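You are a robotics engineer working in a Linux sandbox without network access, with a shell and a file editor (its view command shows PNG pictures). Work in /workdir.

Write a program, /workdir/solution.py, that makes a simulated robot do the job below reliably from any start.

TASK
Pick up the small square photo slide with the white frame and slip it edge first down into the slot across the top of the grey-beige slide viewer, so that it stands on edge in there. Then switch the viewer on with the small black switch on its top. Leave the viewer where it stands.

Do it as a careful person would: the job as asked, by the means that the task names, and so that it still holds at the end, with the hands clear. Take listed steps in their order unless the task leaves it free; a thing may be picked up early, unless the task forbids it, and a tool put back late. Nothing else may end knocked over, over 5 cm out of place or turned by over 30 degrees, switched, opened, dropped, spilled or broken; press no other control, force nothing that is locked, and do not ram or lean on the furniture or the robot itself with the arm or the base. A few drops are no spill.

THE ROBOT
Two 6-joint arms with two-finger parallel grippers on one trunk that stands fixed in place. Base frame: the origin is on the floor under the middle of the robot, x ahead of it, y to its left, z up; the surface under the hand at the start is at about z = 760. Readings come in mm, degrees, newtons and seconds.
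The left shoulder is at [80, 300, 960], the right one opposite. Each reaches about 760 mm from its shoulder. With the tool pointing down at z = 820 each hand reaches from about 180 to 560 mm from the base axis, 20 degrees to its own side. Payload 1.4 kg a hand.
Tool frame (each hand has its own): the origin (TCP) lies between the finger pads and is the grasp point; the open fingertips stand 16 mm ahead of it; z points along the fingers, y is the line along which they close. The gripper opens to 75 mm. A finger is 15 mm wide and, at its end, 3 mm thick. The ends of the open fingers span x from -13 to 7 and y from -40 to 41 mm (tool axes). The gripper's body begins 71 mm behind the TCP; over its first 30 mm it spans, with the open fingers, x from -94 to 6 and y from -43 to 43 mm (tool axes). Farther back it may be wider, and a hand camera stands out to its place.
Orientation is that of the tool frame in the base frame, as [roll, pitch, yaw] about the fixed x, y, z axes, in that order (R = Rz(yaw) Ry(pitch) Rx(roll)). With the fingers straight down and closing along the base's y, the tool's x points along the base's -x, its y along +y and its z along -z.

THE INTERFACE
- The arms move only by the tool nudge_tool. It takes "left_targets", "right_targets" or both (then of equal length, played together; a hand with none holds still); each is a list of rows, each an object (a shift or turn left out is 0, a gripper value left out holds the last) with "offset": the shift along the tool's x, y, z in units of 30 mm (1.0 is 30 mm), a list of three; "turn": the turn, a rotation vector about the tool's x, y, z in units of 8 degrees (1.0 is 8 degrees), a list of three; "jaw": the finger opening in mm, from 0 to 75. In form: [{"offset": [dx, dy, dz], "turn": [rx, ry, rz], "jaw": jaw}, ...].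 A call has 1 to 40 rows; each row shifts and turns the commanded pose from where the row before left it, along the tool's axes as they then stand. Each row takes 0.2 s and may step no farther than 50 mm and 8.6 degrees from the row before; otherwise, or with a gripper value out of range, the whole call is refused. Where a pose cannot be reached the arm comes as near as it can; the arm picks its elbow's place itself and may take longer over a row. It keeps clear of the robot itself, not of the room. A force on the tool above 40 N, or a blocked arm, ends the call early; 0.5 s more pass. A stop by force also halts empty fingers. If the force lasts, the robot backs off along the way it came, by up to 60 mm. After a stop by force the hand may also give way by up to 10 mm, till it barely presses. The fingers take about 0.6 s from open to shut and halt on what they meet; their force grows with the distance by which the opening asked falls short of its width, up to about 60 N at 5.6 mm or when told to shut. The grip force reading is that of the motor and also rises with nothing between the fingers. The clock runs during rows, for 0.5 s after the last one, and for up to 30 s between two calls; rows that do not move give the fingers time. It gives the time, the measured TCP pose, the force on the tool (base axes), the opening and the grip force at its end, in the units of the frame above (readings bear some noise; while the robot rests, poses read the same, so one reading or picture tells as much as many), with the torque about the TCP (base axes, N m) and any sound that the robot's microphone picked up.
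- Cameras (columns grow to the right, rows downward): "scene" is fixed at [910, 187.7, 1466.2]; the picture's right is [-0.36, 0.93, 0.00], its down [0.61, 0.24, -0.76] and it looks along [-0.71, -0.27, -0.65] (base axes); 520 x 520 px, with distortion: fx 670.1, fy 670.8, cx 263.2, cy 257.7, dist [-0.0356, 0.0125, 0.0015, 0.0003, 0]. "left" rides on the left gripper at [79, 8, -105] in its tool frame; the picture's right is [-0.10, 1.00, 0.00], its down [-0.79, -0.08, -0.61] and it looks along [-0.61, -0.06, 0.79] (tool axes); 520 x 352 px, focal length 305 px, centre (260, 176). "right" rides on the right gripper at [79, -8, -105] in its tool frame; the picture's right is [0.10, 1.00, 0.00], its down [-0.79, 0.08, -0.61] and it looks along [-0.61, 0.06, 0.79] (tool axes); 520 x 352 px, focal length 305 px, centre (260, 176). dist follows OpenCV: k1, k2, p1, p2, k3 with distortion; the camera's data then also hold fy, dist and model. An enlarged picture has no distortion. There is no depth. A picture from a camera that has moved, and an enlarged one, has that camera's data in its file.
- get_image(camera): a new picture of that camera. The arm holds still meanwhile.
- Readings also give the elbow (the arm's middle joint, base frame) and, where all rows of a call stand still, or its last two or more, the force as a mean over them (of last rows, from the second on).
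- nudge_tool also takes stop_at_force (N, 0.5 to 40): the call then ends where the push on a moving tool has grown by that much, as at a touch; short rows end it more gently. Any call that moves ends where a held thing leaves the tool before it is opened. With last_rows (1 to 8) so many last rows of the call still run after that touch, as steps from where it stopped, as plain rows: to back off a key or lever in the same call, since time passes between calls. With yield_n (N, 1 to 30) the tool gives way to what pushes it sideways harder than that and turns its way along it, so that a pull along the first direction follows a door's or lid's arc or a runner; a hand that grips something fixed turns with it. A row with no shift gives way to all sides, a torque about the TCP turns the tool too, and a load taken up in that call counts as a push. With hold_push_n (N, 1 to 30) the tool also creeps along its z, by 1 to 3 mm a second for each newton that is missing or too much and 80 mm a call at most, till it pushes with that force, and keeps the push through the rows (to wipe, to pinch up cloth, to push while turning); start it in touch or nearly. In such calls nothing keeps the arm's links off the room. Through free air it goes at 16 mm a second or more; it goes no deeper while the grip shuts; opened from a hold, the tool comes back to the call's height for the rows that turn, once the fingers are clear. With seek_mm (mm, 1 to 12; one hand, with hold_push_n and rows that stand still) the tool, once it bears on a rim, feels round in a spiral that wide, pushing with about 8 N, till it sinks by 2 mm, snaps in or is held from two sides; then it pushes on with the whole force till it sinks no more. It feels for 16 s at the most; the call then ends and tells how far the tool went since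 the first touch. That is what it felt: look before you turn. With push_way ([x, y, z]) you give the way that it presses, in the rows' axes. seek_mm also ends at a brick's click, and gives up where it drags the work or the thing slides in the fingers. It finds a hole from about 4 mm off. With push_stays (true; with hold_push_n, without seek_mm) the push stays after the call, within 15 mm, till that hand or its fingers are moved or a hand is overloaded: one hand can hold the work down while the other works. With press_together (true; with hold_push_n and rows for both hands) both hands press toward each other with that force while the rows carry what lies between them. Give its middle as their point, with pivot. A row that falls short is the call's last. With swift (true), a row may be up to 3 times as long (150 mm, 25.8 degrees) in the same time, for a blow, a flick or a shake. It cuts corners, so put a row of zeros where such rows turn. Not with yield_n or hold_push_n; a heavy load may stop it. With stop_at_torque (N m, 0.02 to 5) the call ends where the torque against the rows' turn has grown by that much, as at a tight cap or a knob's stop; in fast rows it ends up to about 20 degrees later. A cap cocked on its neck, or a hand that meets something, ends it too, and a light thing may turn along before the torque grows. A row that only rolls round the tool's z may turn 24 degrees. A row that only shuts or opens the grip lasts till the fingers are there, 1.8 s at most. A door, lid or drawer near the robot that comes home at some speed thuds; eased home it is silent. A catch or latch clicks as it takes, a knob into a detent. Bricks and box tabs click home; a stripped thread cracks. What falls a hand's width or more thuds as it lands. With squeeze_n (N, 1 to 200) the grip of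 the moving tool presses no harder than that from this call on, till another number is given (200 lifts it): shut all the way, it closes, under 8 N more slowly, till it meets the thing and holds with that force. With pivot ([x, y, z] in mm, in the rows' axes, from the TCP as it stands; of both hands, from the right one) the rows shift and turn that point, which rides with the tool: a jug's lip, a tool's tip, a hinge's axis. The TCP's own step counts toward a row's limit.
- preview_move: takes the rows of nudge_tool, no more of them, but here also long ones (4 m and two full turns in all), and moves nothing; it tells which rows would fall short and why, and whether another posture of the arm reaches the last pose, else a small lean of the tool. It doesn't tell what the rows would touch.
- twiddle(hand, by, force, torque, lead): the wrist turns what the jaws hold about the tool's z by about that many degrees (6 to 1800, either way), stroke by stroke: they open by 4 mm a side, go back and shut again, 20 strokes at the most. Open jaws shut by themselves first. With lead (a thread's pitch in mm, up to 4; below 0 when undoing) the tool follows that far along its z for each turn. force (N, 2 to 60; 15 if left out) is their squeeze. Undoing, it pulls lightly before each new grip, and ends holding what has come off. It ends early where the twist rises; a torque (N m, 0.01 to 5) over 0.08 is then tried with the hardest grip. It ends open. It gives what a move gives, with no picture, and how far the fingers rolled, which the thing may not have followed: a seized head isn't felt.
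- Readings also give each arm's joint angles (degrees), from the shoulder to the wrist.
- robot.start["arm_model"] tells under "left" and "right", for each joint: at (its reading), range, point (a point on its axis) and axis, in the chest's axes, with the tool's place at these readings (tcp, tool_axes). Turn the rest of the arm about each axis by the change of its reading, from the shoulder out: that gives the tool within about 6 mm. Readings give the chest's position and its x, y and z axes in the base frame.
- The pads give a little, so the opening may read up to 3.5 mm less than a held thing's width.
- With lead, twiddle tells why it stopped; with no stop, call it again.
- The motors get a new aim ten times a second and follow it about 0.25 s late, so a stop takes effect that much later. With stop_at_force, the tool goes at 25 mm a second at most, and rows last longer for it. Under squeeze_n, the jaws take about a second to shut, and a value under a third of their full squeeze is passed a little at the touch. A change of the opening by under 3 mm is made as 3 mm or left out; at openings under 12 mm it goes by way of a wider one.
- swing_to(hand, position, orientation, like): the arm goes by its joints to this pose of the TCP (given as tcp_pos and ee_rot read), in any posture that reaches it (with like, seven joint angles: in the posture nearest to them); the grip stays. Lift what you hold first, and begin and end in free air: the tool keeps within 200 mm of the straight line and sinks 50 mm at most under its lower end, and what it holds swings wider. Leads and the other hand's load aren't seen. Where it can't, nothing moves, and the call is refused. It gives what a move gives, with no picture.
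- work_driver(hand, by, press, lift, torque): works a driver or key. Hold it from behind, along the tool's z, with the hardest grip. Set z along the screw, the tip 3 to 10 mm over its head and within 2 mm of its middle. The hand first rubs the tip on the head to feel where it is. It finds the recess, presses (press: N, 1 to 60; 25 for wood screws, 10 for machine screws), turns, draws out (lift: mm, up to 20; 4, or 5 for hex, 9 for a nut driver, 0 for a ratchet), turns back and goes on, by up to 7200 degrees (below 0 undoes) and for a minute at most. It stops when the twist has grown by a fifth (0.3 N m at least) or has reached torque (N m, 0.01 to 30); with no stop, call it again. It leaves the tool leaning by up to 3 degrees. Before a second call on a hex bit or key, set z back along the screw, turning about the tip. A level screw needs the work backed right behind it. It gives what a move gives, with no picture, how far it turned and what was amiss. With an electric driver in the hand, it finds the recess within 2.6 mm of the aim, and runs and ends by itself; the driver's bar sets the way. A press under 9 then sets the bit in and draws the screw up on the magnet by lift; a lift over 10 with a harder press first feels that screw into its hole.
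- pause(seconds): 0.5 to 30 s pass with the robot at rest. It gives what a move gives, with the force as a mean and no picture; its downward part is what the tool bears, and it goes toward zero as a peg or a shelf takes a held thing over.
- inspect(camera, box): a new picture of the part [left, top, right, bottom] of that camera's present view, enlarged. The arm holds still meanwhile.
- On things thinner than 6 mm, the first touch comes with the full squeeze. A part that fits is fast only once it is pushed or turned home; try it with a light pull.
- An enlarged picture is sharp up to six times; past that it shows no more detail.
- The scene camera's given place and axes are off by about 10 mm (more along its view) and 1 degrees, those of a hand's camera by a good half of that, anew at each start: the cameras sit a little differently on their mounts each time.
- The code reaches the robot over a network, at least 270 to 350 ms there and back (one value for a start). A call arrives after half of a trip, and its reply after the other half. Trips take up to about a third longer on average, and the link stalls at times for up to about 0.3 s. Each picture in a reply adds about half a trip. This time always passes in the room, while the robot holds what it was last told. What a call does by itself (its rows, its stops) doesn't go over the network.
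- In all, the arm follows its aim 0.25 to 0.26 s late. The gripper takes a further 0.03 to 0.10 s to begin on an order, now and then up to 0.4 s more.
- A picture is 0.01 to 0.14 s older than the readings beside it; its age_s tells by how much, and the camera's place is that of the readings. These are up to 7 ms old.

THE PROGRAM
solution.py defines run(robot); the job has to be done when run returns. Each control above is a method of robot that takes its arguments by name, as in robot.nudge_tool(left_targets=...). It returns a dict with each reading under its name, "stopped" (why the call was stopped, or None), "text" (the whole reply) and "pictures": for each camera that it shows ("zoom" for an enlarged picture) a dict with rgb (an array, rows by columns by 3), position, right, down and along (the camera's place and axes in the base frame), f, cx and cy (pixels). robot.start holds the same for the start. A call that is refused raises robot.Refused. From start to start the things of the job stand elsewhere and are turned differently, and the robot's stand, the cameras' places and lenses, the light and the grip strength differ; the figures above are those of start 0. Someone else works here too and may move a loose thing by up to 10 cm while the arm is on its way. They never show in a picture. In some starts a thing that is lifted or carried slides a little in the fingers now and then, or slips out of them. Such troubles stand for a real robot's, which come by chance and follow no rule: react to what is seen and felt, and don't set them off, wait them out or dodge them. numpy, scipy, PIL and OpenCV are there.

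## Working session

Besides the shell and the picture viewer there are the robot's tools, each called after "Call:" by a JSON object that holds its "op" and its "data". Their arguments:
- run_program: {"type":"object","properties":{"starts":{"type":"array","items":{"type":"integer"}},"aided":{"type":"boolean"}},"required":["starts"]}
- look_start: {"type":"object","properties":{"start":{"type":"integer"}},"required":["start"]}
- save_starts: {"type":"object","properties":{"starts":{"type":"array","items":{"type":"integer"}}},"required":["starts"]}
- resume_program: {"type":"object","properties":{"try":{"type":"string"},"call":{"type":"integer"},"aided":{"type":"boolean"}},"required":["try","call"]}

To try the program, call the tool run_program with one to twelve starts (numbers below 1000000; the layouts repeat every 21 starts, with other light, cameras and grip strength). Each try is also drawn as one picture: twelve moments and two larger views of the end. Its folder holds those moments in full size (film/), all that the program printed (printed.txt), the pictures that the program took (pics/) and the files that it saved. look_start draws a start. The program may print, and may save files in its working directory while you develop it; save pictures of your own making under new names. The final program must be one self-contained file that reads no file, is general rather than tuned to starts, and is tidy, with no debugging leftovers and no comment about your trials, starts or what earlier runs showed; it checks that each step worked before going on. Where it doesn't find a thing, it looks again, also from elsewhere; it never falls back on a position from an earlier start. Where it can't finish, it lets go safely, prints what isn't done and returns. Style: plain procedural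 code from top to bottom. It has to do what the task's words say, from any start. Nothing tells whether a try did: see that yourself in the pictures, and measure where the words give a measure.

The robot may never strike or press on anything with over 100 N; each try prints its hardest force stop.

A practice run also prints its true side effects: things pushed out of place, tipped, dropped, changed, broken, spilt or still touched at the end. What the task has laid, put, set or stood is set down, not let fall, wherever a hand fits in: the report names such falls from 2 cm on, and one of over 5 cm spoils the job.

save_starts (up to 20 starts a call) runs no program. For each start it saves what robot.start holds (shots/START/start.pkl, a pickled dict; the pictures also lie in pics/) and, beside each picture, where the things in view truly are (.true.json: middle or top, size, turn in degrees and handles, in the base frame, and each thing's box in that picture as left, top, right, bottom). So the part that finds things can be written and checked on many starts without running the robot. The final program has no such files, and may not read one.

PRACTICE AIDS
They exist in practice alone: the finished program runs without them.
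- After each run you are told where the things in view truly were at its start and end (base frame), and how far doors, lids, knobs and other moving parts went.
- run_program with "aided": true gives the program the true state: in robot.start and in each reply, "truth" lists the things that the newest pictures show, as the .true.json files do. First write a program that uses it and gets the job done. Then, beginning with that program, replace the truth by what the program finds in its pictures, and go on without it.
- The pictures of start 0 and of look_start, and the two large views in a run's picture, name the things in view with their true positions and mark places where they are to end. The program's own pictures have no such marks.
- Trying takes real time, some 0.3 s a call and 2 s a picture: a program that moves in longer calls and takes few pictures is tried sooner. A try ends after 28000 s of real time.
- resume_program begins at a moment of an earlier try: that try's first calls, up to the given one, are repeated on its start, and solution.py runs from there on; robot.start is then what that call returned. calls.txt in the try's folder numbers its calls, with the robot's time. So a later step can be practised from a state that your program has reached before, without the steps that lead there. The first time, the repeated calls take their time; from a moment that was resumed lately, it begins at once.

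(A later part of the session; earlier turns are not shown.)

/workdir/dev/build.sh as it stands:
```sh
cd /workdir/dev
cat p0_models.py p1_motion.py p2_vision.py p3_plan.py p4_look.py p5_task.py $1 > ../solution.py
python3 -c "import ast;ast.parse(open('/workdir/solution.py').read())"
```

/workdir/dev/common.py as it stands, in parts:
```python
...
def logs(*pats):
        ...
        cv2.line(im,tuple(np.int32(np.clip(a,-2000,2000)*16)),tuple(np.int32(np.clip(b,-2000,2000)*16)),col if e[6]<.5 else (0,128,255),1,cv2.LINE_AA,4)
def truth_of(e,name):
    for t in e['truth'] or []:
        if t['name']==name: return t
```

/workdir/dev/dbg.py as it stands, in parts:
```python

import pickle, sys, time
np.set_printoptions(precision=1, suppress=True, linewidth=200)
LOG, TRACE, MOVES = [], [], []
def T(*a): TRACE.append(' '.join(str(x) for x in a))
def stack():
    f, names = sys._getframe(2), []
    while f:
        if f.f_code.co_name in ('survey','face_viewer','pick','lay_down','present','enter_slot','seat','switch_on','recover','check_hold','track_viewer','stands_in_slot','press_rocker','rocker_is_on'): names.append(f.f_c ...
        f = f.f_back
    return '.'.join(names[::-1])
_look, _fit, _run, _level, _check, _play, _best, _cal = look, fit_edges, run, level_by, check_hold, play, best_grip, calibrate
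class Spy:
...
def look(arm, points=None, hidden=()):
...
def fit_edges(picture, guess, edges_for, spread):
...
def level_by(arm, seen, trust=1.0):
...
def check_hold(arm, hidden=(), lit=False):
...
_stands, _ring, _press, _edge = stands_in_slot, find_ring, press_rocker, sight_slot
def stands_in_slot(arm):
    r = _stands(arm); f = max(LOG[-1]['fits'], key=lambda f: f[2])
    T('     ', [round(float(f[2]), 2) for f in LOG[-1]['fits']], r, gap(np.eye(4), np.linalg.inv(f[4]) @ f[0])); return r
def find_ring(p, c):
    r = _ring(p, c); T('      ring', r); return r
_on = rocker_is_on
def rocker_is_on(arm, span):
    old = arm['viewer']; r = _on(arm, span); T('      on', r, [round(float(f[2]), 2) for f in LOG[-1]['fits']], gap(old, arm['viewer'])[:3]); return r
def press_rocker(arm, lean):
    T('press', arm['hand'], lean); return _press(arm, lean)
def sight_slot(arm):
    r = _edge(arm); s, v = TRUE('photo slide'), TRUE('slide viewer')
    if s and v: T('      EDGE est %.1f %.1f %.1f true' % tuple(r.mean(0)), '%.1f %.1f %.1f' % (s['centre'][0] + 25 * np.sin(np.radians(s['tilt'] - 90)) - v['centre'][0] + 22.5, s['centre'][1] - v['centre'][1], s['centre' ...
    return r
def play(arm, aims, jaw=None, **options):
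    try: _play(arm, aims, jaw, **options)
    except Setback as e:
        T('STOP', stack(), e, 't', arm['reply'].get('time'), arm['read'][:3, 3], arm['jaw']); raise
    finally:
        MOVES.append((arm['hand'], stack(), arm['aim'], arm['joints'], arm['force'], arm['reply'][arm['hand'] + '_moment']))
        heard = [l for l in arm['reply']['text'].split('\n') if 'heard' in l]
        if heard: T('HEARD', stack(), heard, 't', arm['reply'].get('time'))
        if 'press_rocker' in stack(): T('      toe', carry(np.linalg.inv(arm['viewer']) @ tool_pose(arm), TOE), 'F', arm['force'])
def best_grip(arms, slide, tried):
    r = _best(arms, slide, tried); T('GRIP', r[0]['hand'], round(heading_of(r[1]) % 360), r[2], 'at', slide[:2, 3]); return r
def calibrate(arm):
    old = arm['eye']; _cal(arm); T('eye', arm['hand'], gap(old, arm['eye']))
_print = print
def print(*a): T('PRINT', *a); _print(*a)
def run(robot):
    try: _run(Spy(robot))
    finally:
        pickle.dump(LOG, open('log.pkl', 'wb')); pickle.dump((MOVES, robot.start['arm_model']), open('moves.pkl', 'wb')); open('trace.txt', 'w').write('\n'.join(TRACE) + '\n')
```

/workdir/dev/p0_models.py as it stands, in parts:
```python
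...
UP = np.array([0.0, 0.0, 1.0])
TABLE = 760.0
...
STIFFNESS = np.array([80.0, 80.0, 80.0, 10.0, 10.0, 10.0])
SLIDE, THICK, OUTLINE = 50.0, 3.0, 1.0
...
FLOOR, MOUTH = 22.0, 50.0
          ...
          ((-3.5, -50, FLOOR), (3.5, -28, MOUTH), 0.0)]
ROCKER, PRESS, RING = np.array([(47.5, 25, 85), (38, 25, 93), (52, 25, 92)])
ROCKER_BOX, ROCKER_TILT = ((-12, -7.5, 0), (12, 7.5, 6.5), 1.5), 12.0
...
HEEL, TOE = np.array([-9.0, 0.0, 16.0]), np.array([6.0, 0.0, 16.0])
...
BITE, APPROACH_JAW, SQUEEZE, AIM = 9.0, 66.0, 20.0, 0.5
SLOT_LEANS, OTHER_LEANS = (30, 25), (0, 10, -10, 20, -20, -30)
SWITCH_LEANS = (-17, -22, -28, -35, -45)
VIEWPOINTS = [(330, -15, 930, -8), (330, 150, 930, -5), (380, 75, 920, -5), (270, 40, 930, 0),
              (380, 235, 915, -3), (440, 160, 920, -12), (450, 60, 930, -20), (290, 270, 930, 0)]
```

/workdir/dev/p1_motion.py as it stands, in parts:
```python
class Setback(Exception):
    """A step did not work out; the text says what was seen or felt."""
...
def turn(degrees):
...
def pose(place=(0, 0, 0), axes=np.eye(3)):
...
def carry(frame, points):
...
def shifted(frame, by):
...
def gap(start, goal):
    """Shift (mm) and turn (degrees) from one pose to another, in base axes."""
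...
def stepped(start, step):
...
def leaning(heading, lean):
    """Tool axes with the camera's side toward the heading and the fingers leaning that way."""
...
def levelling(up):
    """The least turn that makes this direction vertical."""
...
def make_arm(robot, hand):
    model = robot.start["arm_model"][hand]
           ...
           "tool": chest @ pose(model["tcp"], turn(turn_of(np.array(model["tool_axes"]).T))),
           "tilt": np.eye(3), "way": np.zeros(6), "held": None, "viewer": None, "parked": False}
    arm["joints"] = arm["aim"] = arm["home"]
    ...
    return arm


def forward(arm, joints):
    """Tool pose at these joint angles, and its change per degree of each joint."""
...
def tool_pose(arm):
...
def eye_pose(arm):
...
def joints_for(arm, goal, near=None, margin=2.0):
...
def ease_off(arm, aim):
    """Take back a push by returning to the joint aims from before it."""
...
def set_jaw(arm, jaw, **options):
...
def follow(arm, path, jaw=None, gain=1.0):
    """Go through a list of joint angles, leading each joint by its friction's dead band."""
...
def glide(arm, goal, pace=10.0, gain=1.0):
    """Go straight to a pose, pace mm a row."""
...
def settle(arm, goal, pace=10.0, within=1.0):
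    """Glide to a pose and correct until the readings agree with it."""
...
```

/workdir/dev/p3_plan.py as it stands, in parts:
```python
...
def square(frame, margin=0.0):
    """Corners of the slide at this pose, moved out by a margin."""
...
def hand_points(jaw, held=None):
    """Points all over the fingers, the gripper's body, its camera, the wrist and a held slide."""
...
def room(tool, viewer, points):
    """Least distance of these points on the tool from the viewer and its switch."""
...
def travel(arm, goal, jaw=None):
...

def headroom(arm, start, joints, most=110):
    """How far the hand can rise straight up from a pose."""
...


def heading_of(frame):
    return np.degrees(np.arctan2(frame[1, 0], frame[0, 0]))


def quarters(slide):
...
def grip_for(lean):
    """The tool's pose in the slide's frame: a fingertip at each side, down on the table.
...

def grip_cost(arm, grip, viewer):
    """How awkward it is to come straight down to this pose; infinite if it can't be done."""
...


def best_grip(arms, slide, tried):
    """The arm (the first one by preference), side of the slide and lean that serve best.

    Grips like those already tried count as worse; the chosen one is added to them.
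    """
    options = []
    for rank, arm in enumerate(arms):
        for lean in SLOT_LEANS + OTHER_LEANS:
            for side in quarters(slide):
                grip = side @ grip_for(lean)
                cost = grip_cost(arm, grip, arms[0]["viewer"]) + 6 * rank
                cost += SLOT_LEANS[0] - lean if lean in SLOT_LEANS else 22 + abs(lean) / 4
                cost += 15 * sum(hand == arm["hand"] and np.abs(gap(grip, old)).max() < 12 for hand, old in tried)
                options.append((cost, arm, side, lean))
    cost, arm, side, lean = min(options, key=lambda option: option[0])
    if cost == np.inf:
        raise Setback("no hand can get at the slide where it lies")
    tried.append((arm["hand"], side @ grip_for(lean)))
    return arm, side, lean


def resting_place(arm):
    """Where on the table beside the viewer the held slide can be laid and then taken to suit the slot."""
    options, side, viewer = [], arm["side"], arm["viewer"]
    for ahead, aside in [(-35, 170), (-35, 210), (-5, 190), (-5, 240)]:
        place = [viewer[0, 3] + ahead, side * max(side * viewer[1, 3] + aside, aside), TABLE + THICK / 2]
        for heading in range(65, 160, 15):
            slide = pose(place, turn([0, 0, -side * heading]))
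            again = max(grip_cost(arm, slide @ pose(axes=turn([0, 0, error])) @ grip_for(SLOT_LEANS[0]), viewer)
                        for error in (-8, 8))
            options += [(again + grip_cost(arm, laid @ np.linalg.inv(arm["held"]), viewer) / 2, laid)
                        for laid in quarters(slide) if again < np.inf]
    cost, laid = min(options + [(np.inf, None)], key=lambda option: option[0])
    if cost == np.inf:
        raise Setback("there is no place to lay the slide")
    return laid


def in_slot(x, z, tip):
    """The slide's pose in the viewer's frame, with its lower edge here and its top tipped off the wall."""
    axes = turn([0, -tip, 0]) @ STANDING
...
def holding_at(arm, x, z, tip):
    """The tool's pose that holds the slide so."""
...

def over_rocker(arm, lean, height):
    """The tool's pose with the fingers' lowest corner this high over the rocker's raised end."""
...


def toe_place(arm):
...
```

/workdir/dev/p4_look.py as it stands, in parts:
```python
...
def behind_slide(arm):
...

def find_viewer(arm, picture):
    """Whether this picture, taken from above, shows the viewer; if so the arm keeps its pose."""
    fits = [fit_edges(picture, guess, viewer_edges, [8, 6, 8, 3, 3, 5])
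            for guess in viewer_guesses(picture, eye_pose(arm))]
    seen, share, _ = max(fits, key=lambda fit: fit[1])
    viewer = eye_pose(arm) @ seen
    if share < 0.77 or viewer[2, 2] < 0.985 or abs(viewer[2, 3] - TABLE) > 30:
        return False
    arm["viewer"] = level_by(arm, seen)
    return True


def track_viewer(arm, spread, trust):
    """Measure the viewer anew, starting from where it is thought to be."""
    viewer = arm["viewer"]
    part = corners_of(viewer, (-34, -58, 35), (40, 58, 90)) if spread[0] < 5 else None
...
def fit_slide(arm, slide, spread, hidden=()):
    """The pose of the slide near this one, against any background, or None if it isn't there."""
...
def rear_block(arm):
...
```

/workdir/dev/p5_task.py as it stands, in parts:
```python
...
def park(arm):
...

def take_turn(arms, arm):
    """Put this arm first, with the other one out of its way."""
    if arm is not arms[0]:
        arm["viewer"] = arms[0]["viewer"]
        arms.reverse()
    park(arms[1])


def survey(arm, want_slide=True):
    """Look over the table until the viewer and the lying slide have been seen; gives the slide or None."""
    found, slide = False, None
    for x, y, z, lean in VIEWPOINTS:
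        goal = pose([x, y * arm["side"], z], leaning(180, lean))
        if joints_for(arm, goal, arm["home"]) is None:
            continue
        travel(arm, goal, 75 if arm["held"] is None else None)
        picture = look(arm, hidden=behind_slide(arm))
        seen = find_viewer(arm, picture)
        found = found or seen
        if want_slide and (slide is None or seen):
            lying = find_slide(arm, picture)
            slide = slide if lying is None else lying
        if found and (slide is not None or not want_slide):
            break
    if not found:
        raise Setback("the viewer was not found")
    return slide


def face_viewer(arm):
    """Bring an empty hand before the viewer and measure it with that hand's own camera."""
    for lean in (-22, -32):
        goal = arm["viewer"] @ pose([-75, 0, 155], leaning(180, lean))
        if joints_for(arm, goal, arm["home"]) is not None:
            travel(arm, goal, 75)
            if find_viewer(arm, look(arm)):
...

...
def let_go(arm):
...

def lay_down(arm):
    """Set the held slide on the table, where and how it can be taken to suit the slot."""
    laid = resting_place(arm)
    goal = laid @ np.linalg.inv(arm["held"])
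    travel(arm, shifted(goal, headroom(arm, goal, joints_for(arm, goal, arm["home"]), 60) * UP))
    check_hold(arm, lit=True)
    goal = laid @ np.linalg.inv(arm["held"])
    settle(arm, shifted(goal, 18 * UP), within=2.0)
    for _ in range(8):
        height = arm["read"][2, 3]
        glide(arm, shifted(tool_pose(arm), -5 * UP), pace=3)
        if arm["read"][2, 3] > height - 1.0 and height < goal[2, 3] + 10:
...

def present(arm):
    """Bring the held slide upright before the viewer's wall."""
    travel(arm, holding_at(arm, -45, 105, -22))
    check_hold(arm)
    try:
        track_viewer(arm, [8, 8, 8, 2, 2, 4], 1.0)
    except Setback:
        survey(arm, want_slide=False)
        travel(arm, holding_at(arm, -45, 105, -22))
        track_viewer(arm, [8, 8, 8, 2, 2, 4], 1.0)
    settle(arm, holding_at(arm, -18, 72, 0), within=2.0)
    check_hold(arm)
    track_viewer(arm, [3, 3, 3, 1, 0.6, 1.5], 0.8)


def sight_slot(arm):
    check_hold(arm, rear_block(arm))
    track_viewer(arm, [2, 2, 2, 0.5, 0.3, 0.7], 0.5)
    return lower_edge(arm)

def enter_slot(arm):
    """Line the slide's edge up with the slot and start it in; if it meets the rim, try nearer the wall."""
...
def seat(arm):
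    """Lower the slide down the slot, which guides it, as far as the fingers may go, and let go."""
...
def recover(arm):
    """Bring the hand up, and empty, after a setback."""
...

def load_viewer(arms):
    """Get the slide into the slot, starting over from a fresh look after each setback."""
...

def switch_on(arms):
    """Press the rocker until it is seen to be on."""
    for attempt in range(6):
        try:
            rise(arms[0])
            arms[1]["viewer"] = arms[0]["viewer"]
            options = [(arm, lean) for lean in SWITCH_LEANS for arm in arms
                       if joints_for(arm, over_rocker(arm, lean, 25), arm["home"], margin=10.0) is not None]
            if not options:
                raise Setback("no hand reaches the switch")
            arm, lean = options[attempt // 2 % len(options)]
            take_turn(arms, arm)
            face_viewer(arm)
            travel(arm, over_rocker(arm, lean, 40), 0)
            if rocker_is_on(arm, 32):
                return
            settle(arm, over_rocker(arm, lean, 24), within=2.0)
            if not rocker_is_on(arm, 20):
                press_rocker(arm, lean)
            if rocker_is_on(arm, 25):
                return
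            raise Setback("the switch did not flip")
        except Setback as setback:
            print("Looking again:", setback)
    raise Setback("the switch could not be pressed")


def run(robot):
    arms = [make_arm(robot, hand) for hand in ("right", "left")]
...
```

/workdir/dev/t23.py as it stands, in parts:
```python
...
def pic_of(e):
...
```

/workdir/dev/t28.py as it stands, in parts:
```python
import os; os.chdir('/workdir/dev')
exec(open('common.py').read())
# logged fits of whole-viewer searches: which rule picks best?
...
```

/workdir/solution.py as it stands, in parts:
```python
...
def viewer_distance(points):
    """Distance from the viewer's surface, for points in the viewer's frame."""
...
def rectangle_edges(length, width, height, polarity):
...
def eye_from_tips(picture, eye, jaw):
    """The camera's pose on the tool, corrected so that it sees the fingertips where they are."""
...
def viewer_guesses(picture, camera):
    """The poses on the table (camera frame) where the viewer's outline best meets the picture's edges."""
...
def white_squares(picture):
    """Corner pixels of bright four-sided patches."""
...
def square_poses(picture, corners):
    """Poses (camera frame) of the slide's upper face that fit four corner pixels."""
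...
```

View /workdir/pics/a.png

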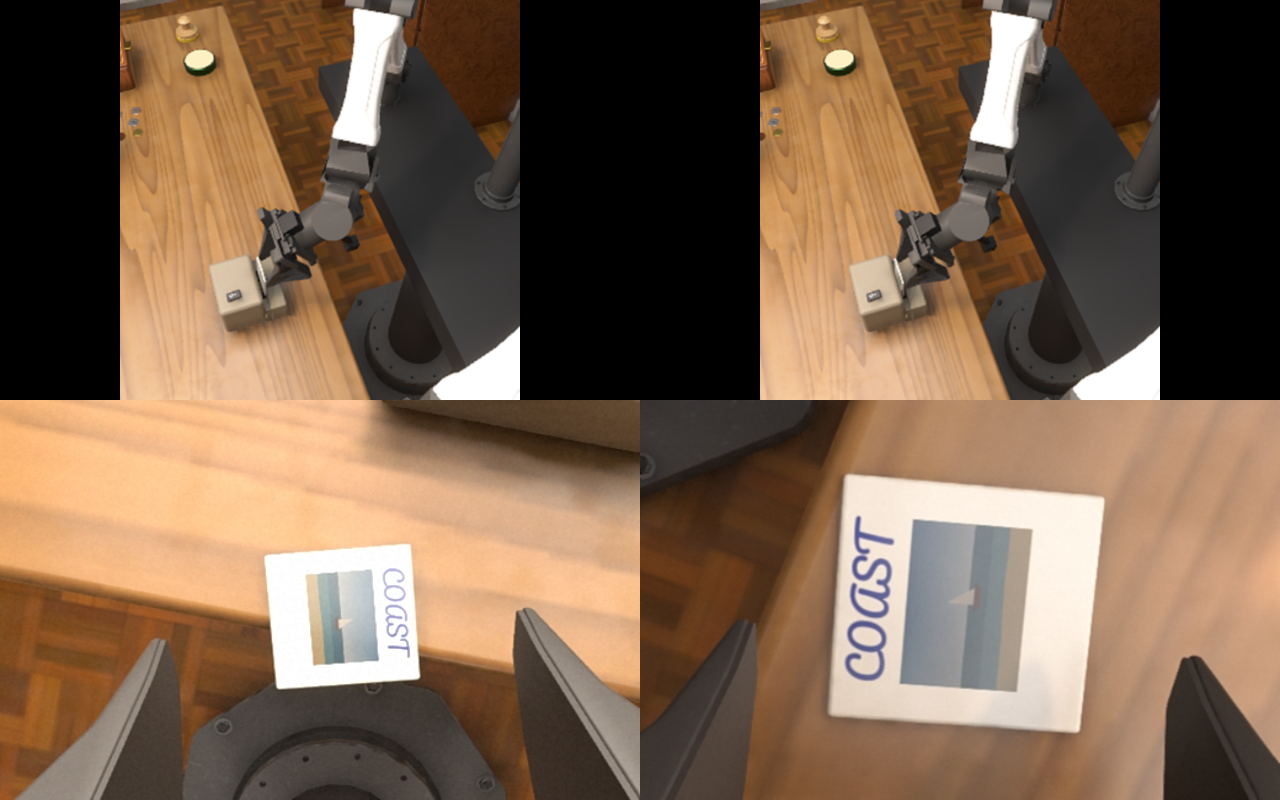

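```bash
cd /workdir; cp -r dev /tmp/dev_022; python3 - <<'E'
import re
def sub(f,a,b,cnt=1):
    s=open(f).read(); assert a in s,(f,a); open(f,'w').write(s.replace(a,b,cnt))
def func(f,name,new):
    s=open(f).read(); m=re.search(r'^def '+name+r'\(.*?(?=\n\n\n|\Z)',s,re.S|re.M); assert m,name
    end='\n' if m.group(0).endswith('\n') else ''
    s=s[:m.start()]+new.strip('\n')+end+s[m.end():]
    if not new.strip(): s=s.replace('\n\n\n\n\n\n','\n\n\n')
    open(f,'w').write(s)
open('dev/edit.py','w').write('''import re
def sub(f,a,b,cnt=1):
    f='/workdir/dev/'+f; s=open(f).read(); assert a in s,(f,a); open(f,'w').write(s.replace(a,b,cnt))
def func(f,name,new):
    f='/workdir/dev/'+f; s=open(f).read(); m=re.search(r'^def '+name+r'\\(.*?(?=\\n\\n\\n|\\Z)',s,re.S|re.M); assert m,name
    end='\\n' if m.group(0).endswith('\\n') else ''
    s=s[:m.start()]+new.strip('\\n')+end+s[m.end():]
    if not new.strip(): s=s.replace('\\n\\n\\n\\n\\n\\n','\\n\\n\\n')
    open(f,'w').write(s)
''')
E
cat > /tmp/ed1.py <<'E'
exec(open('/workdir/dev/edit.py').read())
sub('p0_models.py','(47.5, 25, 85), (38, 25, 93)','(47.5, 25, 85), (39, 25, 93)')
sub('p0_models.py','SWITCH_LEANS = (-17, -22, -28, -35, -45)','SWITCH_LEANS = (-17, -22, -27, -32, -38, -45)')
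sub('p1_motion.py','''"tilt": np.eye(3), "way": np.zeros(6), "held": None, "viewer": None, "parked": False}''',
 '''"tilt": np.eye(3), "usual_tilt": np.eye(3), "way": np.zeros(6),
           "held": None, "viewer": None, "parked": False}''')
func('p1_motion.py','push','''
def push(arm, force, shift):
    """Add a force (N) and a shift (mm) at the fingertips; each joint's spring is led by its share of the force."""
    tool, slope = forward(arm, arm["joints"])
    lever = np.degrees(slope[:3].T) + np.cross(slope[3:].T, tool[:3, :3] @ TOE)
    lead = np.degrees(lever @ arm["tilt"].T @ force / 1000 / STIFFNESS)
    lead += np.linalg.lstsq(slope, np.r_[shift, 0, 0, 0], rcond=None)[0]
    play(arm, [arm["aim"] + lead / 2, arm["aim"] + lead])
''')
func('p3_plan.py','headroom','''
def way_out(grip):
    """The direction in which the hand leaves a grip: one from which its camera still sees the place."""
    return UP if grip[2, 0] >= 0 else -grip[:3, 2]


def headroom(arm, start, joints, way, most=110):
    """How far the hand can go this way from a pose."""
    for height in range(0, most, 10):
        joints = joints_for(arm, shifted(start, (height + 10) * way), joints, margin=4.0)
        if joints is None:
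            return height
    return most
''')
func('p3_plan.py','heading_of','')
func('p3_plan.py','grip_cost','''
def grip_cost(arm, grip, jaw=APPROACH_JAW):
    """How awkward it is to come down to this pose; infinite if it can't be done."""
    joints = joints_for(arm, grip, arm["home"], margin=5.0)
    top = 0 if joints is None else headroom(arm, grip, joints, way_out(grip))
    if top < 40:
        return np.inf
    points = hand_points(jaw)
    spaces = [room(shifted(grip, height * way_out(grip)), arm["viewer"], points) for height in np.linspace(0, top, 5)]
    if min(spaces) < 10 or spaces[-1] < 25:
        return np.inf
    spare = np.abs(arm["range"] - joints[:, None]).min()
    return max(20 - spare, 0) / 2 + max(25 - min(spaces), 0) + (110 - top) / 15
''')
func('p3_plan.py','best_grip','''
def best_grip(arms, slide, tried):
    """The arm (the first one by preference), side of the slide and lean that serve best, or None.

    Grips like those already tried count as worse; the chosen one is added to them.
    """
    options = []
    for rank, arm in enumerate(arms):
        for lean in SLOT_LEANS + OTHER_LEANS:
            for side in quarters(slide):
                grip = side @ grip_for(lean)
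                cost = grip_cost(arm, grip) + 6 * rank
                cost += SLOT_LEANS[0] - lean if lean in SLOT_LEANS else 22 + abs(lean) / 4
                cost += 15 * sum(hand == arm["hand"] and np.abs(gap(grip, old)).max() < 12 for hand, old in tried)
                options.append((cost, arm, side, lean))
    cost, arm, side, lean = min(options, key=lambda option: option[0])
    if cost > 55:
        return None
    tried.append((arm["hand"], side @ grip_for(lean)))
    return arm, side, lean


def clear_of(viewer, places):
    """Level distance of places on the table from the viewer."""
    return viewer_distance(carry(np.linalg.inv(viewer), places) * [1, 1, 0] + [0, 0, 15])


def best_drag(arms, slide):
    """The arm, its pose with the fingertips on the slide, and the shift that takes the slide to open table."""
    place, viewer, options = slide[:3, 3], arms[0]["viewer"], []
    side = 1 if place[1] > viewer[1, 3] else -1
    goal = [viewer[0, 3] - 5, viewer[1, 3] + side * 190, place[2]]
    shifts = [turn([0, 0, angle]) @ [75, 0, 0] for angle in range(0, 360, 15)]
    shifts = [by for by in shifts if clear_of(viewer, np.linspace(place, place + by, 9)[1:]).min()
              > min(clear_of(viewer, place), 50)]
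    by = min(shifts, key=lambda by: np.linalg.norm(place + by - goal), default=np.zeros(3))
    for arm in arms:
        for heading in range(0, 360, 20):
            for lean in (-38, -25, -10, 10, 25):
                axes = leaning(heading, lean)
                touch = pose(place + THICK / 2 * UP - axes @ (HEEL if lean >= 0 else TOE), axes)
                cost = sum(grip_cost(arm, shifted(touch, by * part), 0) for part in (0, 0.5, 1))
                options.append((cost + abs(lean) / 4, arm, touch))
    cost, arm, touch = min(options, key=lambda option: option[0])
    if cost == np.inf:
        raise Setback("no hand can get at the slide where it lies")
    return arm, touch, by
''')
sub('p3_plan.py','@ grip_for(SLOT_LEANS[0]), viewer)','@ grip_for(SLOT_LEANS[0]))')
sub('p3_plan.py','np.linalg.inv(arm["held"]), viewer) / 2','np.linalg.inv(arm["held"])) / 2')
func('p3_plan.py','over_rocker','''
def over_rocker(arm, lean, height, back=0.0):
    """The tool's pose with the fingers' lowest corner this high over the rocker's raised end, then drawn back."""
    axes = leaning(180, lean)
    return arm["viewer"] @ pose(PRESS + height * UP - axes @ (TOE + [0, 0, back]), axes)


def switch_lean(arm):
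    """The least lean at which this arm reaches the rocker with ease, or None."""
    return next((lean for lean in SWITCH_LEANS
                 if joints_for(arm, over_rocker(arm, lean, 8), arm["home"], margin=7.0) is not None), None)
''')
func('p4_look.py','calibrate','''
def calibrate(arm):
    """Find the camera's true place on the hand from where it sees the fingertips, twice alike."""
    height, width = arm["lens"]["rgb"].shape[:2]
    box, eyes = [width / 4, height / 4, width * 3 / 4, height * 3 / 4], []
    for jaw in (None, 55, 75, 55, 75):
        if jaw:
            follow(arm, [joints_for(arm, shifted(tool_pose(arm), [8, 0, 0]))] * 3, jaw)
        picture = arm["robot"].inspect(camera=arm["hand"], box=box)["pictures"]["zoom"]
        eye = eye_from_tips(picture, arm["eye"], arm["jaw"])
        if eye is None:
            continue
        for other in eyes:
            if np.abs(gap(eye, other)).max() < 1.2:
                arm["eye"] = stepped(eye, gap(eye, other) / 2)
                return
        eyes.append(eye)
    arm["eye"] = min(eyes, key=lambda eye: np.linalg.norm(gap(eye, arm["eye"])), default=arm["eye"])
''')
func('p4_look.py','find_viewer','''
def find_viewer(arm, picture):
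    """Whether this picture, taken from above, shows the viewer; if so the arm keeps its pose."""
    found, hand = [], arm["read"][:3, 3]
    for guess in viewer_guesses(picture, eye_pose(arm)):
        seen, share, doubt = fit_edges(picture, guess, viewer_edges, [8, 6, 8, 3, 3, 5])
        viewer = eye_pose(arm) @ seen
        off_table = abs(viewer[:3, 2] @ (viewer[:3, 3] - hand) + hand[2] - TABLE - 2)
        if share > 0.75 and viewer[2, 2] > 0.985 and off_table < 20 and doubt[2] < 2:
            found.append((share - off_table / 200, seen))
    if found:
        arm["viewer"] = level_by(arm, max(found, key=lambda entry: entry[0])[1])
        arm["usual_tilt"] = arm["tilt"]
    return bool(found)
''')
func('p4_look.py','find_slide','''
def slide_outline(eye):
    return rectangle_edges(SLIDE, SLIDE, OUTLINE, 1)


def find_slide(arm, picture):
    """The pose of a slide that lies flat on the table in this picture, if it shows one."""
    camera, level, found = eye_pose(arm), arm["viewer"][2, 3] + THICK / 2, []
    for corners in white_squares(picture):
        guess = max(square_poses(picture, corners), key=lambda guess: (camera @ guess)[2, 2])
        sight = camera[:3, :3] @ guess[:3, 3]
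        stretch = (level - camera[2, 3]) / sight[2]
        if (camera @ guess)[2, 2] < 0.9 or abs(stretch - 1) > 0.22 or np.linalg.norm(sight) > 480:
            continue
        seen, share, _ = fit_edges(picture, guess, slide_outline, [2, 2, 4, 5, 5, 2])
        slide, sight = camera @ seen, camera[:3, :3] @ seen[:3, 3]
        if share > 0.8 and slide[2, 2] > 0.975:
            place = camera[:3, 3] + sight * (level - camera[2, 3]) / sight[2]
            found.append((share - abs(stretch - 1), pose(place, levelling(slide[:3, 2]) @ slide[:3, :3])))
    return max(found, key=lambda entry: entry[0])[1] if found else None


def track_slide(arm, slide, margin):
    """Measure the lying slide anew; it must be within this margin of where it is thought to be."""
    picture = look(arm, square(slide, margin))
    expected = np.linalg.inv(eye_pose(arm)) @ slide
    guesses = [guess for corners in white_squares(picture) for guess in square_poses(picture, corners)
               if guess[:3, 2] @ expected[:3, 2] > 0.9 and np.linalg.norm((guess - expected)[:3, 3]) < margin + 6]
    fits = [fit_edges(picture, guess, slide_outline, [2, 2, 4, 5, 5, 2]) for guess in guesses[:3] + [expected]]
    fits = [fit for fit in fits if fit[1] > 0.8 and fit[0][:3, 2] @ expected[:3, 2] > 0.975]
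    if not fits:
        raise Setback("the slide is not where it was")
    seen, _, doubt = max(fits, key=lambda fit: fit[1])
    seen = level_by(arm, seen, 1 / (1 + (doubt[3:5].max() / 0.9) ** 4))
    return min(quarters(seen), key=lambda side: np.linalg.norm(gap(side, slide)[3:]))
''')
func('p4_look.py','stands_in_slot','''
def stands_in_slot(arm):
    seated = arm["viewer"] @ in_slot(0, FLOOR, 0)
    slide = fit_slide(arm, seated, [2, 2, 1.5, 1, 4, 2], rear_block(arm))
    return slide is not None and (np.abs(carry(np.linalg.inv(seated), slide[:3, 3])) < [6, 6, 10]).all()
''')
f='p5_task.py'
func(f,'rise','''
def rise(arm, way=UP):
    """Take the hand up out of the things on the table."""
    tool = tool_pose(arm)
    height = headroom(arm, tool, arm["joints"], way, int(np.clip(TABLE + 115 - tool[2, 3], 0, 110)))
    if height:
        glide(arm, shifted(tool, height * way), pace=12)
''')
func(f,'survey','''
def survey(arm, want_slide=True):
    """Look over the table until the viewer and the lying slide have been seen; gives the slide or None.

    A slide near the viewer is measured in one picture with it, if there is one that shows both.
    """
    found, slide, arm["tilt"] = False, None, arm["usual_tilt"]
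    for x, y, z, lean in VIEWPOINTS:
        goal = pose([x, y * arm["side"], z], leaning(180, lean))
        if joints_for(arm, goal, arm["home"]) is None:
            continue
        travel(arm, goal, 75 if arm["held"] is None else None)
        picture = look(arm, hidden=behind_slide(arm))
        seen = find_viewer(arm, picture)
        found = found or seen
        if found and not want_slide:
            break
        lying = find_slide(arm, picture) if found else None
        if lying is not None:
            slide = lying
            if seen or clear_of(arm["viewer"], slide[:3, 3]) > 90:
                break
    if not found:
        arm["usual_tilt"] = np.eye(3)
        raise Setback("the viewer was not found")
    return slide
''')
sub(f,'''    for lean in (-22, -32):
''','''    arm["tilt"] = arm["usual_tilt"]
    for lean in (-22, -32, -40):
''')
func(f,'pick','''
def hover(arm, slide, grip):
    """Bring the open hand over a pose in the slide's frame, and measure the slide from there."""
    goal = slide @ grip
    joints = joints_for(arm, goal, arm["home"])
    if joints is None:
        raise Setback("the slide is out of this arm's reach")
    travel(arm, shifted(goal, headroom(arm, goal, joints, way_out(goal), 100) * way_out(goal)), APPROACH_JAW)
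    return track_slide(arm, slide, 35)


def tips_off(arm, slide, grip):
    """How far each fingertip's lowest corner is from its place at this grip, in the slide's axes."""
    tips = (HEEL if grip[2, 0] >= 0 else TOE) + np.outer([1, -1], [0, arm["jaw"] / 2, 0])
    return carry(np.linalg.inv(slide) @ tool_pose(arm), tips) - carry(grip, tips)


def pick(arm, slide, lean):
    """Come down on the slide, looking again at each stage, and lift it by two edges."""
    grip, viewer = grip_for(lean), np.linalg.inv(slide) @ arm["viewer"]
    slide = hover(arm, slide, grip)
    for height in (30, 7, 7, 7, 7):
        if room(grip, viewer, hand_points(APPROACH_JAW)) < 4:
            raise Setback("the viewer is too near for this grip")
        settle(arm, shifted(slide @ grip, height * way_out(slide @ grip)), within=0.8 + height / 15)
        slide = track_slide(arm, slide, 6 + height / 4)
        off = tips_off(arm, slide, grip)
        if height < 10 and np.abs(off - height * way_out(grip))[:, :2].max() < 2.2 and np.ptp(off[:, 2]) < 1.5:
            break
    for _ in range(4):
        before = off[:, 2].max()
        glide(arm, shifted(tool_pose(arm), -slide[:3, :3] @ (off.mean(axis=0) + [0, 0, 4])), pace=4)
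        slide = track_slide(arm, slide, 6)
        off = tips_off(arm, slide, grip)
        if off[:, 2].max() < 1.0 or before - 0.7 < off[:, 2].max() < 2.5:
            break
    if np.abs(off[:, :2]).max() > 5 or off[:, 2].max() > 2.5:
        raise Setback("the fingers did not come down beside the slide")
    arm["held"] = np.linalg.inv(tool_pose(arm)) @ slide
    set_jaw(arm, 0, squeeze_n=SQUEEZE)
    check_hold(arm, lit=True)
    glide(arm, shifted(tool_pose(arm), 15 * way_out(slide @ grip)), pace=5)
    rise(arm, way_out(slide @ grip))
    check_hold(arm, lit=True)


def touch_down(arm, goal):
    """Lower the hand at about this pose until its fingertips, or what they hold, bear on something."""
    settle(arm, shifted(goal, 18 * UP), within=2.0)
    for _ in range(8):
        height = arm["read"][2, 3]
        glide(arm, shifted(tool_pose(arm), -5 * UP), pace=3)
        if arm["read"][2, 3] > height - 1.0 and height < goal[2, 3] + 10:
            break


def drag(arm, slide, touch, by):
    """Set the shut fingertips on the slide and draw it over the table."""
    grip = np.linalg.inv(slide) @ touch
    slide = hover(arm, slide, grip)
    set_jaw(arm, 0)
    touch_down(arm, slide @ grip)
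    glide(arm, shifted(tool_pose(arm), by), pace=6)
    rise(arm, way_out(touch))
''')
func(f,'lay_down','''
def lay_down(arm):
    """Set the held slide on the table, where and how it can be taken to suit the slot."""
    laid = resting_place(arm)
    goal = laid @ np.linalg.inv(arm["held"])
    travel(arm, shifted(goal, 40 * way_out(goal)))
    check_hold(arm, lit=True)
    touch_down(arm, laid @ np.linalg.inv(arm["held"]))
    let_go(arm)
    rise(arm, way_out(goal))
''')
func(f,'present','''
def present(arm):
    """Carry the held slide round the viewer's corner and bring it upright before the wall."""
    arm["tilt"] = arm["usual_tilt"]
    aside = toe_place(arm)[1]
    if abs(aside) > 90:
        travel(arm, shifted(holding_at(arm, -35, 90, -22), arm["viewer"][:3, 1] * np.clip(aside, -130, 130)))
    travel(arm, holding_at(arm, -40, 100, -22))
    check_hold(arm)
    try:
        track_viewer(arm, [8, 8, 8, 2, 2, 4], 1.0)
    except Setback:
        survey(arm, want_slide=False)
        travel(arm, holding_at(arm, -40, 100, -22))
        track_viewer(arm, [8, 8, 8, 2, 2, 4], 1.0)
    settle(arm, holding_at(arm, -18, 72, 0), within=2.0)
    check_hold(arm)
    track_viewer(arm, [3, 3, 3, 1, 0.6, 1.5], 0.8)
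''')
func(f,'take_turn','''
def take_turn(arms, arm):
    """Put this arm first, with the other one out of its way."""
    if arm is not arms[0]:
        arms.reverse()
    park(arms[1])


def change_to(arms, arm):
    """Let this arm do the next step; gives the change from the last arm's measures to its own."""
    if arm is arms[0]:
        return np.eye(4)
    before = arm["viewer"] = arms[0]["viewer"]
    take_turn(arms, arm)
    face_viewer(arm)
    return arm["viewer"] @ np.linalg.inv(before)
''')
func(f,'load_viewer','''
def fetch(arms, slide, tried):
    """Whether the slide has been taken to suit the slot; if not, it has been moved to where it can be."""
    arms[1]["viewer"] = arms[0]["viewer"]
    choice = best_grip(arms, slide, tried)
    if choice is None:
        arm, touch, by = best_drag(arms, slide)
        change = change_to(arms, arm)
        drag(arm, change @ slide, change @ touch, by)
        return False
    arm, side, lean = choice
    pick(arm, change_to(arms, arm) @ side, lean)
    if lean not in SLOT_LEANS:
        lay_down(arm)
    return lean in SLOT_LEANS


def load_viewer(arms):
    """Get the slide into the slot, starting over from a fresh look after each setback."""
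    tried = []
    for _ in range(14):
        try:
            recover(arms[0])
            park(arms[1])
            slide = survey(arms[0])
            if slide is not None:
                if not fetch(arms, slide, tried):
                    continue
                present(arms[0])
                enter_slot(arms[0])
                seat(arms[0])
            face_viewer(arms[0])
            if stands_in_slot(arms[0]):
                return
            if slide is None:
                change_to(arms, arms[1])
            raise Setback("the slide is not seen standing in the slot")
        except Setback as setback:
            print("Looking again:", setback)
    raise Setback("the slide could not be put into the slot")
''')
func(f,'take_turn','')
sub(f,'''    take_turn(arms, arm)
    face_viewer(arm)
    return arm''','''    arms.reverse()
    park(arms[1])
    face_viewer(arm)
    return arm''')
func(f,'press_rocker','''
def press_rocker(arm, lean):
    """Set the shut fingers on the rocker's raised end and push harder until it clicks or they slip."""
    settle(arm, over_rocker(arm, lean, 8), within=1.5)
    settle(arm, over_rocker(arm, lean, 3), pace=3, within=0.8)
    above = arm["aim"]
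    glide(arm, over_rocker(arm, lean, -4), pace=3)
    for _ in range(15):
        drift = toe_place(arm) - PRESS
        if "click" in arm["reply"]["text"] or np.abs(drift[:2]).max() > 6 or drift[2] < -9:
            break
        back = (np.clip(drift, -1, 1) - drift) * [1, 1, 0]
        push(arm, -2.3 * UP, arm["viewer"][:3, :3] @ back)
    ease_off(arm, above)
    glide(arm, over_rocker(arm, lean, 15, 10))
''')
func(f,'switch_on','''
def switch_on(arms):
    """Press the rocker until it is seen to be on."""
    for attempt in range(7):
        try:
            rise(arms[0])
            arms[1]["viewer"] = arms[0]["viewer"]
            best, other = sorted(arms, key=lambda arm: -(switch_lean(arm) or -90))
            arm = other if attempt % 3 == 2 and switch_lean(other) else best
            if attempt and arm is arms[0]:
                face_viewer(arm)
            change_to(arms, arm)
            lean = switch_lean(arm)
            if lean is None:
                raise Setback("the hand does not reach the switch")
            travel(arm, over_rocker(arm, lean, 25, 18), 0)
            if rocker_is_on(arm, 32):
                return
            settle(arm, over_rocker(arm, lean, 17, 8), within=2.0)
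            if not rocker_is_on(arm, 20):
                press_rocker(arm, lean)
            if rocker_is_on(arm, 25):
                return
            raise Setback("the switch did not flip")
        except Setback as setback:
            print("Looking again:", setback)
    raise Setback("the switch could not be pressed")
''')
sub('dbg.py',"import pickle, sys, time\n","import pickle, sys, time\ndef heading_of(frame): return np.degrees(np.arctan2(frame[1, 0], frame[0, 0]))\n")
sub('dbg.py',"'recover','check_hold'","'drag','recover','check_hold'")
func('dbg.py','best_grip','''XX''') if 0 else None
sub('dbg.py',"""r = _best(arms, slide, tried); T('GRIP', r[0]['hand'], round(heading_of(r[1]) % 360), r[2], 'at', slide[:2, 3]); return r""",
"""r = _best(arms, slide, tried); T('GRIP', r and (r[0]['hand'], round(heading_of(r[1]) % 360), r[2]), 'at', slide[:2, 3]); return r
_drag, _tips = best_drag, tips_off
def best_drag(arms, slide):
    r = _drag(arms, slide); T('DRAG', r[0]['hand'], round(heading_of(r[1]) % 360), round(np.degrees(np.arcsin(r[1][2, 0]))), r[2]); return r
def tips_off(arm, slide, grip):
    r = _tips(arm, slide, grip); TRACE[-1] += ' tips %s' % r.ravel(); return r""")
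sub('common.py',"def truth_of","def heading_of(frame): return np.degrees(np.arctan2(frame[1, 0], frame[0, 0]))\ndef pic_of(e):\n    p=dict(e['pic']); c=p['rgb'].astype(np.float32); m=np.unpackbits(e['mask'])[:c.shape[0]*c.shape[1]].reshape(c.shape[:2]); c[m>0]=np.nan; p['clear']=c; return p\ndef truth_of")
E
python3 /tmp/ed1.py && cat dev/build.sh && sh dev/build.sh dbg.py && python3 -m pyflakes solution.py 2>&1 | head; grep -n "take_turn" dev/p*.py
```

```text
cd /workdir/dev
cat p0_models.py p1_motion.py p2_vision.py p3_plan.py p4_look.py p5_task.py $1 > ../solution.py
python3 -c "import ast;ast.parse(open('/workdir/solution.py').read())"
python3.13: No module named pyflakes
```

```bash
cd /workdir; python3 - <<'E'
exec(open('/workdir/dev/edit.py').read())
sub('p5_task.py','''    grip, viewer = grip_for(lean), np.linalg.inv(slide) @ arm["viewer"]
''','''    grip = grip_for(lean)
''')
sub('p5_task.py','''        if room(grip, viewer, hand_points(APPROACH_JAW)) < 4:
            raise Setback("the viewer is too near for this grip")
''','')
E
sh dev/build.sh dbg.py; cat > dev/t29.py <<'E'
import os; os.chdir('/workdir/dev')
exec(open('common.py').read())
from multiprocessing import Pool
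items=[(n,k,e) for n,L in logs(*sys.argv[1:]) for k,e in enumerate(L) if e['tag']=='survey' and e['truth']]
def job(i):
    n,k,e=items[i]; p=pic_of(e); v=truth_of(e,'slide viewer'); s=truth_of(e,'photo slide')
    arm=dict(read=e['read'],eye=e['eye'],tilt=e['tool'][:3,:3]@e['read'][:3,:3].T,viewer=None)
    ok=find_viewer(arm,p)
    if not ok: arm['viewer']=pose([0,0,761])
    sl=find_slide(arm,p)
    ev=arm['viewer'][:3,3]-(np.array(v['centre'])*[1,1,0]+[-22.5,0,760]) if ok and v else None
    es=None if sl is None else sl[:2,3]-(s['centre'][:2] if s else [9999,0])
    return n,k,ev,es,s and s['centre']
if __name__=='__main__':
  cv2.setNumThreads(1)
  with Pool(2) as P: R=P.map(job,range(len(items)))
  for n,k,ev,es,c in R:
    if es is not None and (np.abs(es).max()>18 or ev is not None and np.abs(es-ev[:2]).max()>7): print(n,k,ev,es,c)
  print(len(R),'viewer',sum(r[2] is not None for r in R),'slide',sum(r[3] is not None for r in R))
  print('viewer err',np.percentile([np.abs(r[2]) for r in R if r[2] is not None],[50,90,100],axis=0))
  print('rel err',np.percentile([np.abs(r[3]-r[2][:2]) for r in R if r[2] is not None and r[3] is not None],[50,90,100],axis=0))
E
time python3 dev/t29.py '020_*' '022_*'
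```

```text
020_start1 0 [1.12 1.42 2.47] [-10.5    4.28] [462.0, -241.0, 761.0]
020_start3 0 [1.22 5.99 1.32] [10.69  8.13] [444.0, -229.0, 761.0]
022_start48 13 [ 6.02 -6.47  6.24] [13.39 -9.83] [378.0, -96.0, 761.0]
022_start51 1 None [18.34  7.4 ] [575.0, -154.0, 761.0]
022_start51 54 [-0.53  8.52  2.  ] [-7.93 11.27] [512.0, -239.0, 761.0]
022_start55 15 [4.86 1.08 5.25] [-3.29  4.06] [392.0, -212.0, 761.0]
129 viewer 91 slide 39
viewer err [[ 3.27  5.4   2.38]
 [ 7.85  9.59  6.  ]
 [10.1  15.05 15.39]]
rel err [[ 3.74  2.08]
 [ 7.4   4.21]
 [11.62  6.88]]
real	1m37.273s
user	3m4.808s
sys	0m1.865s
```

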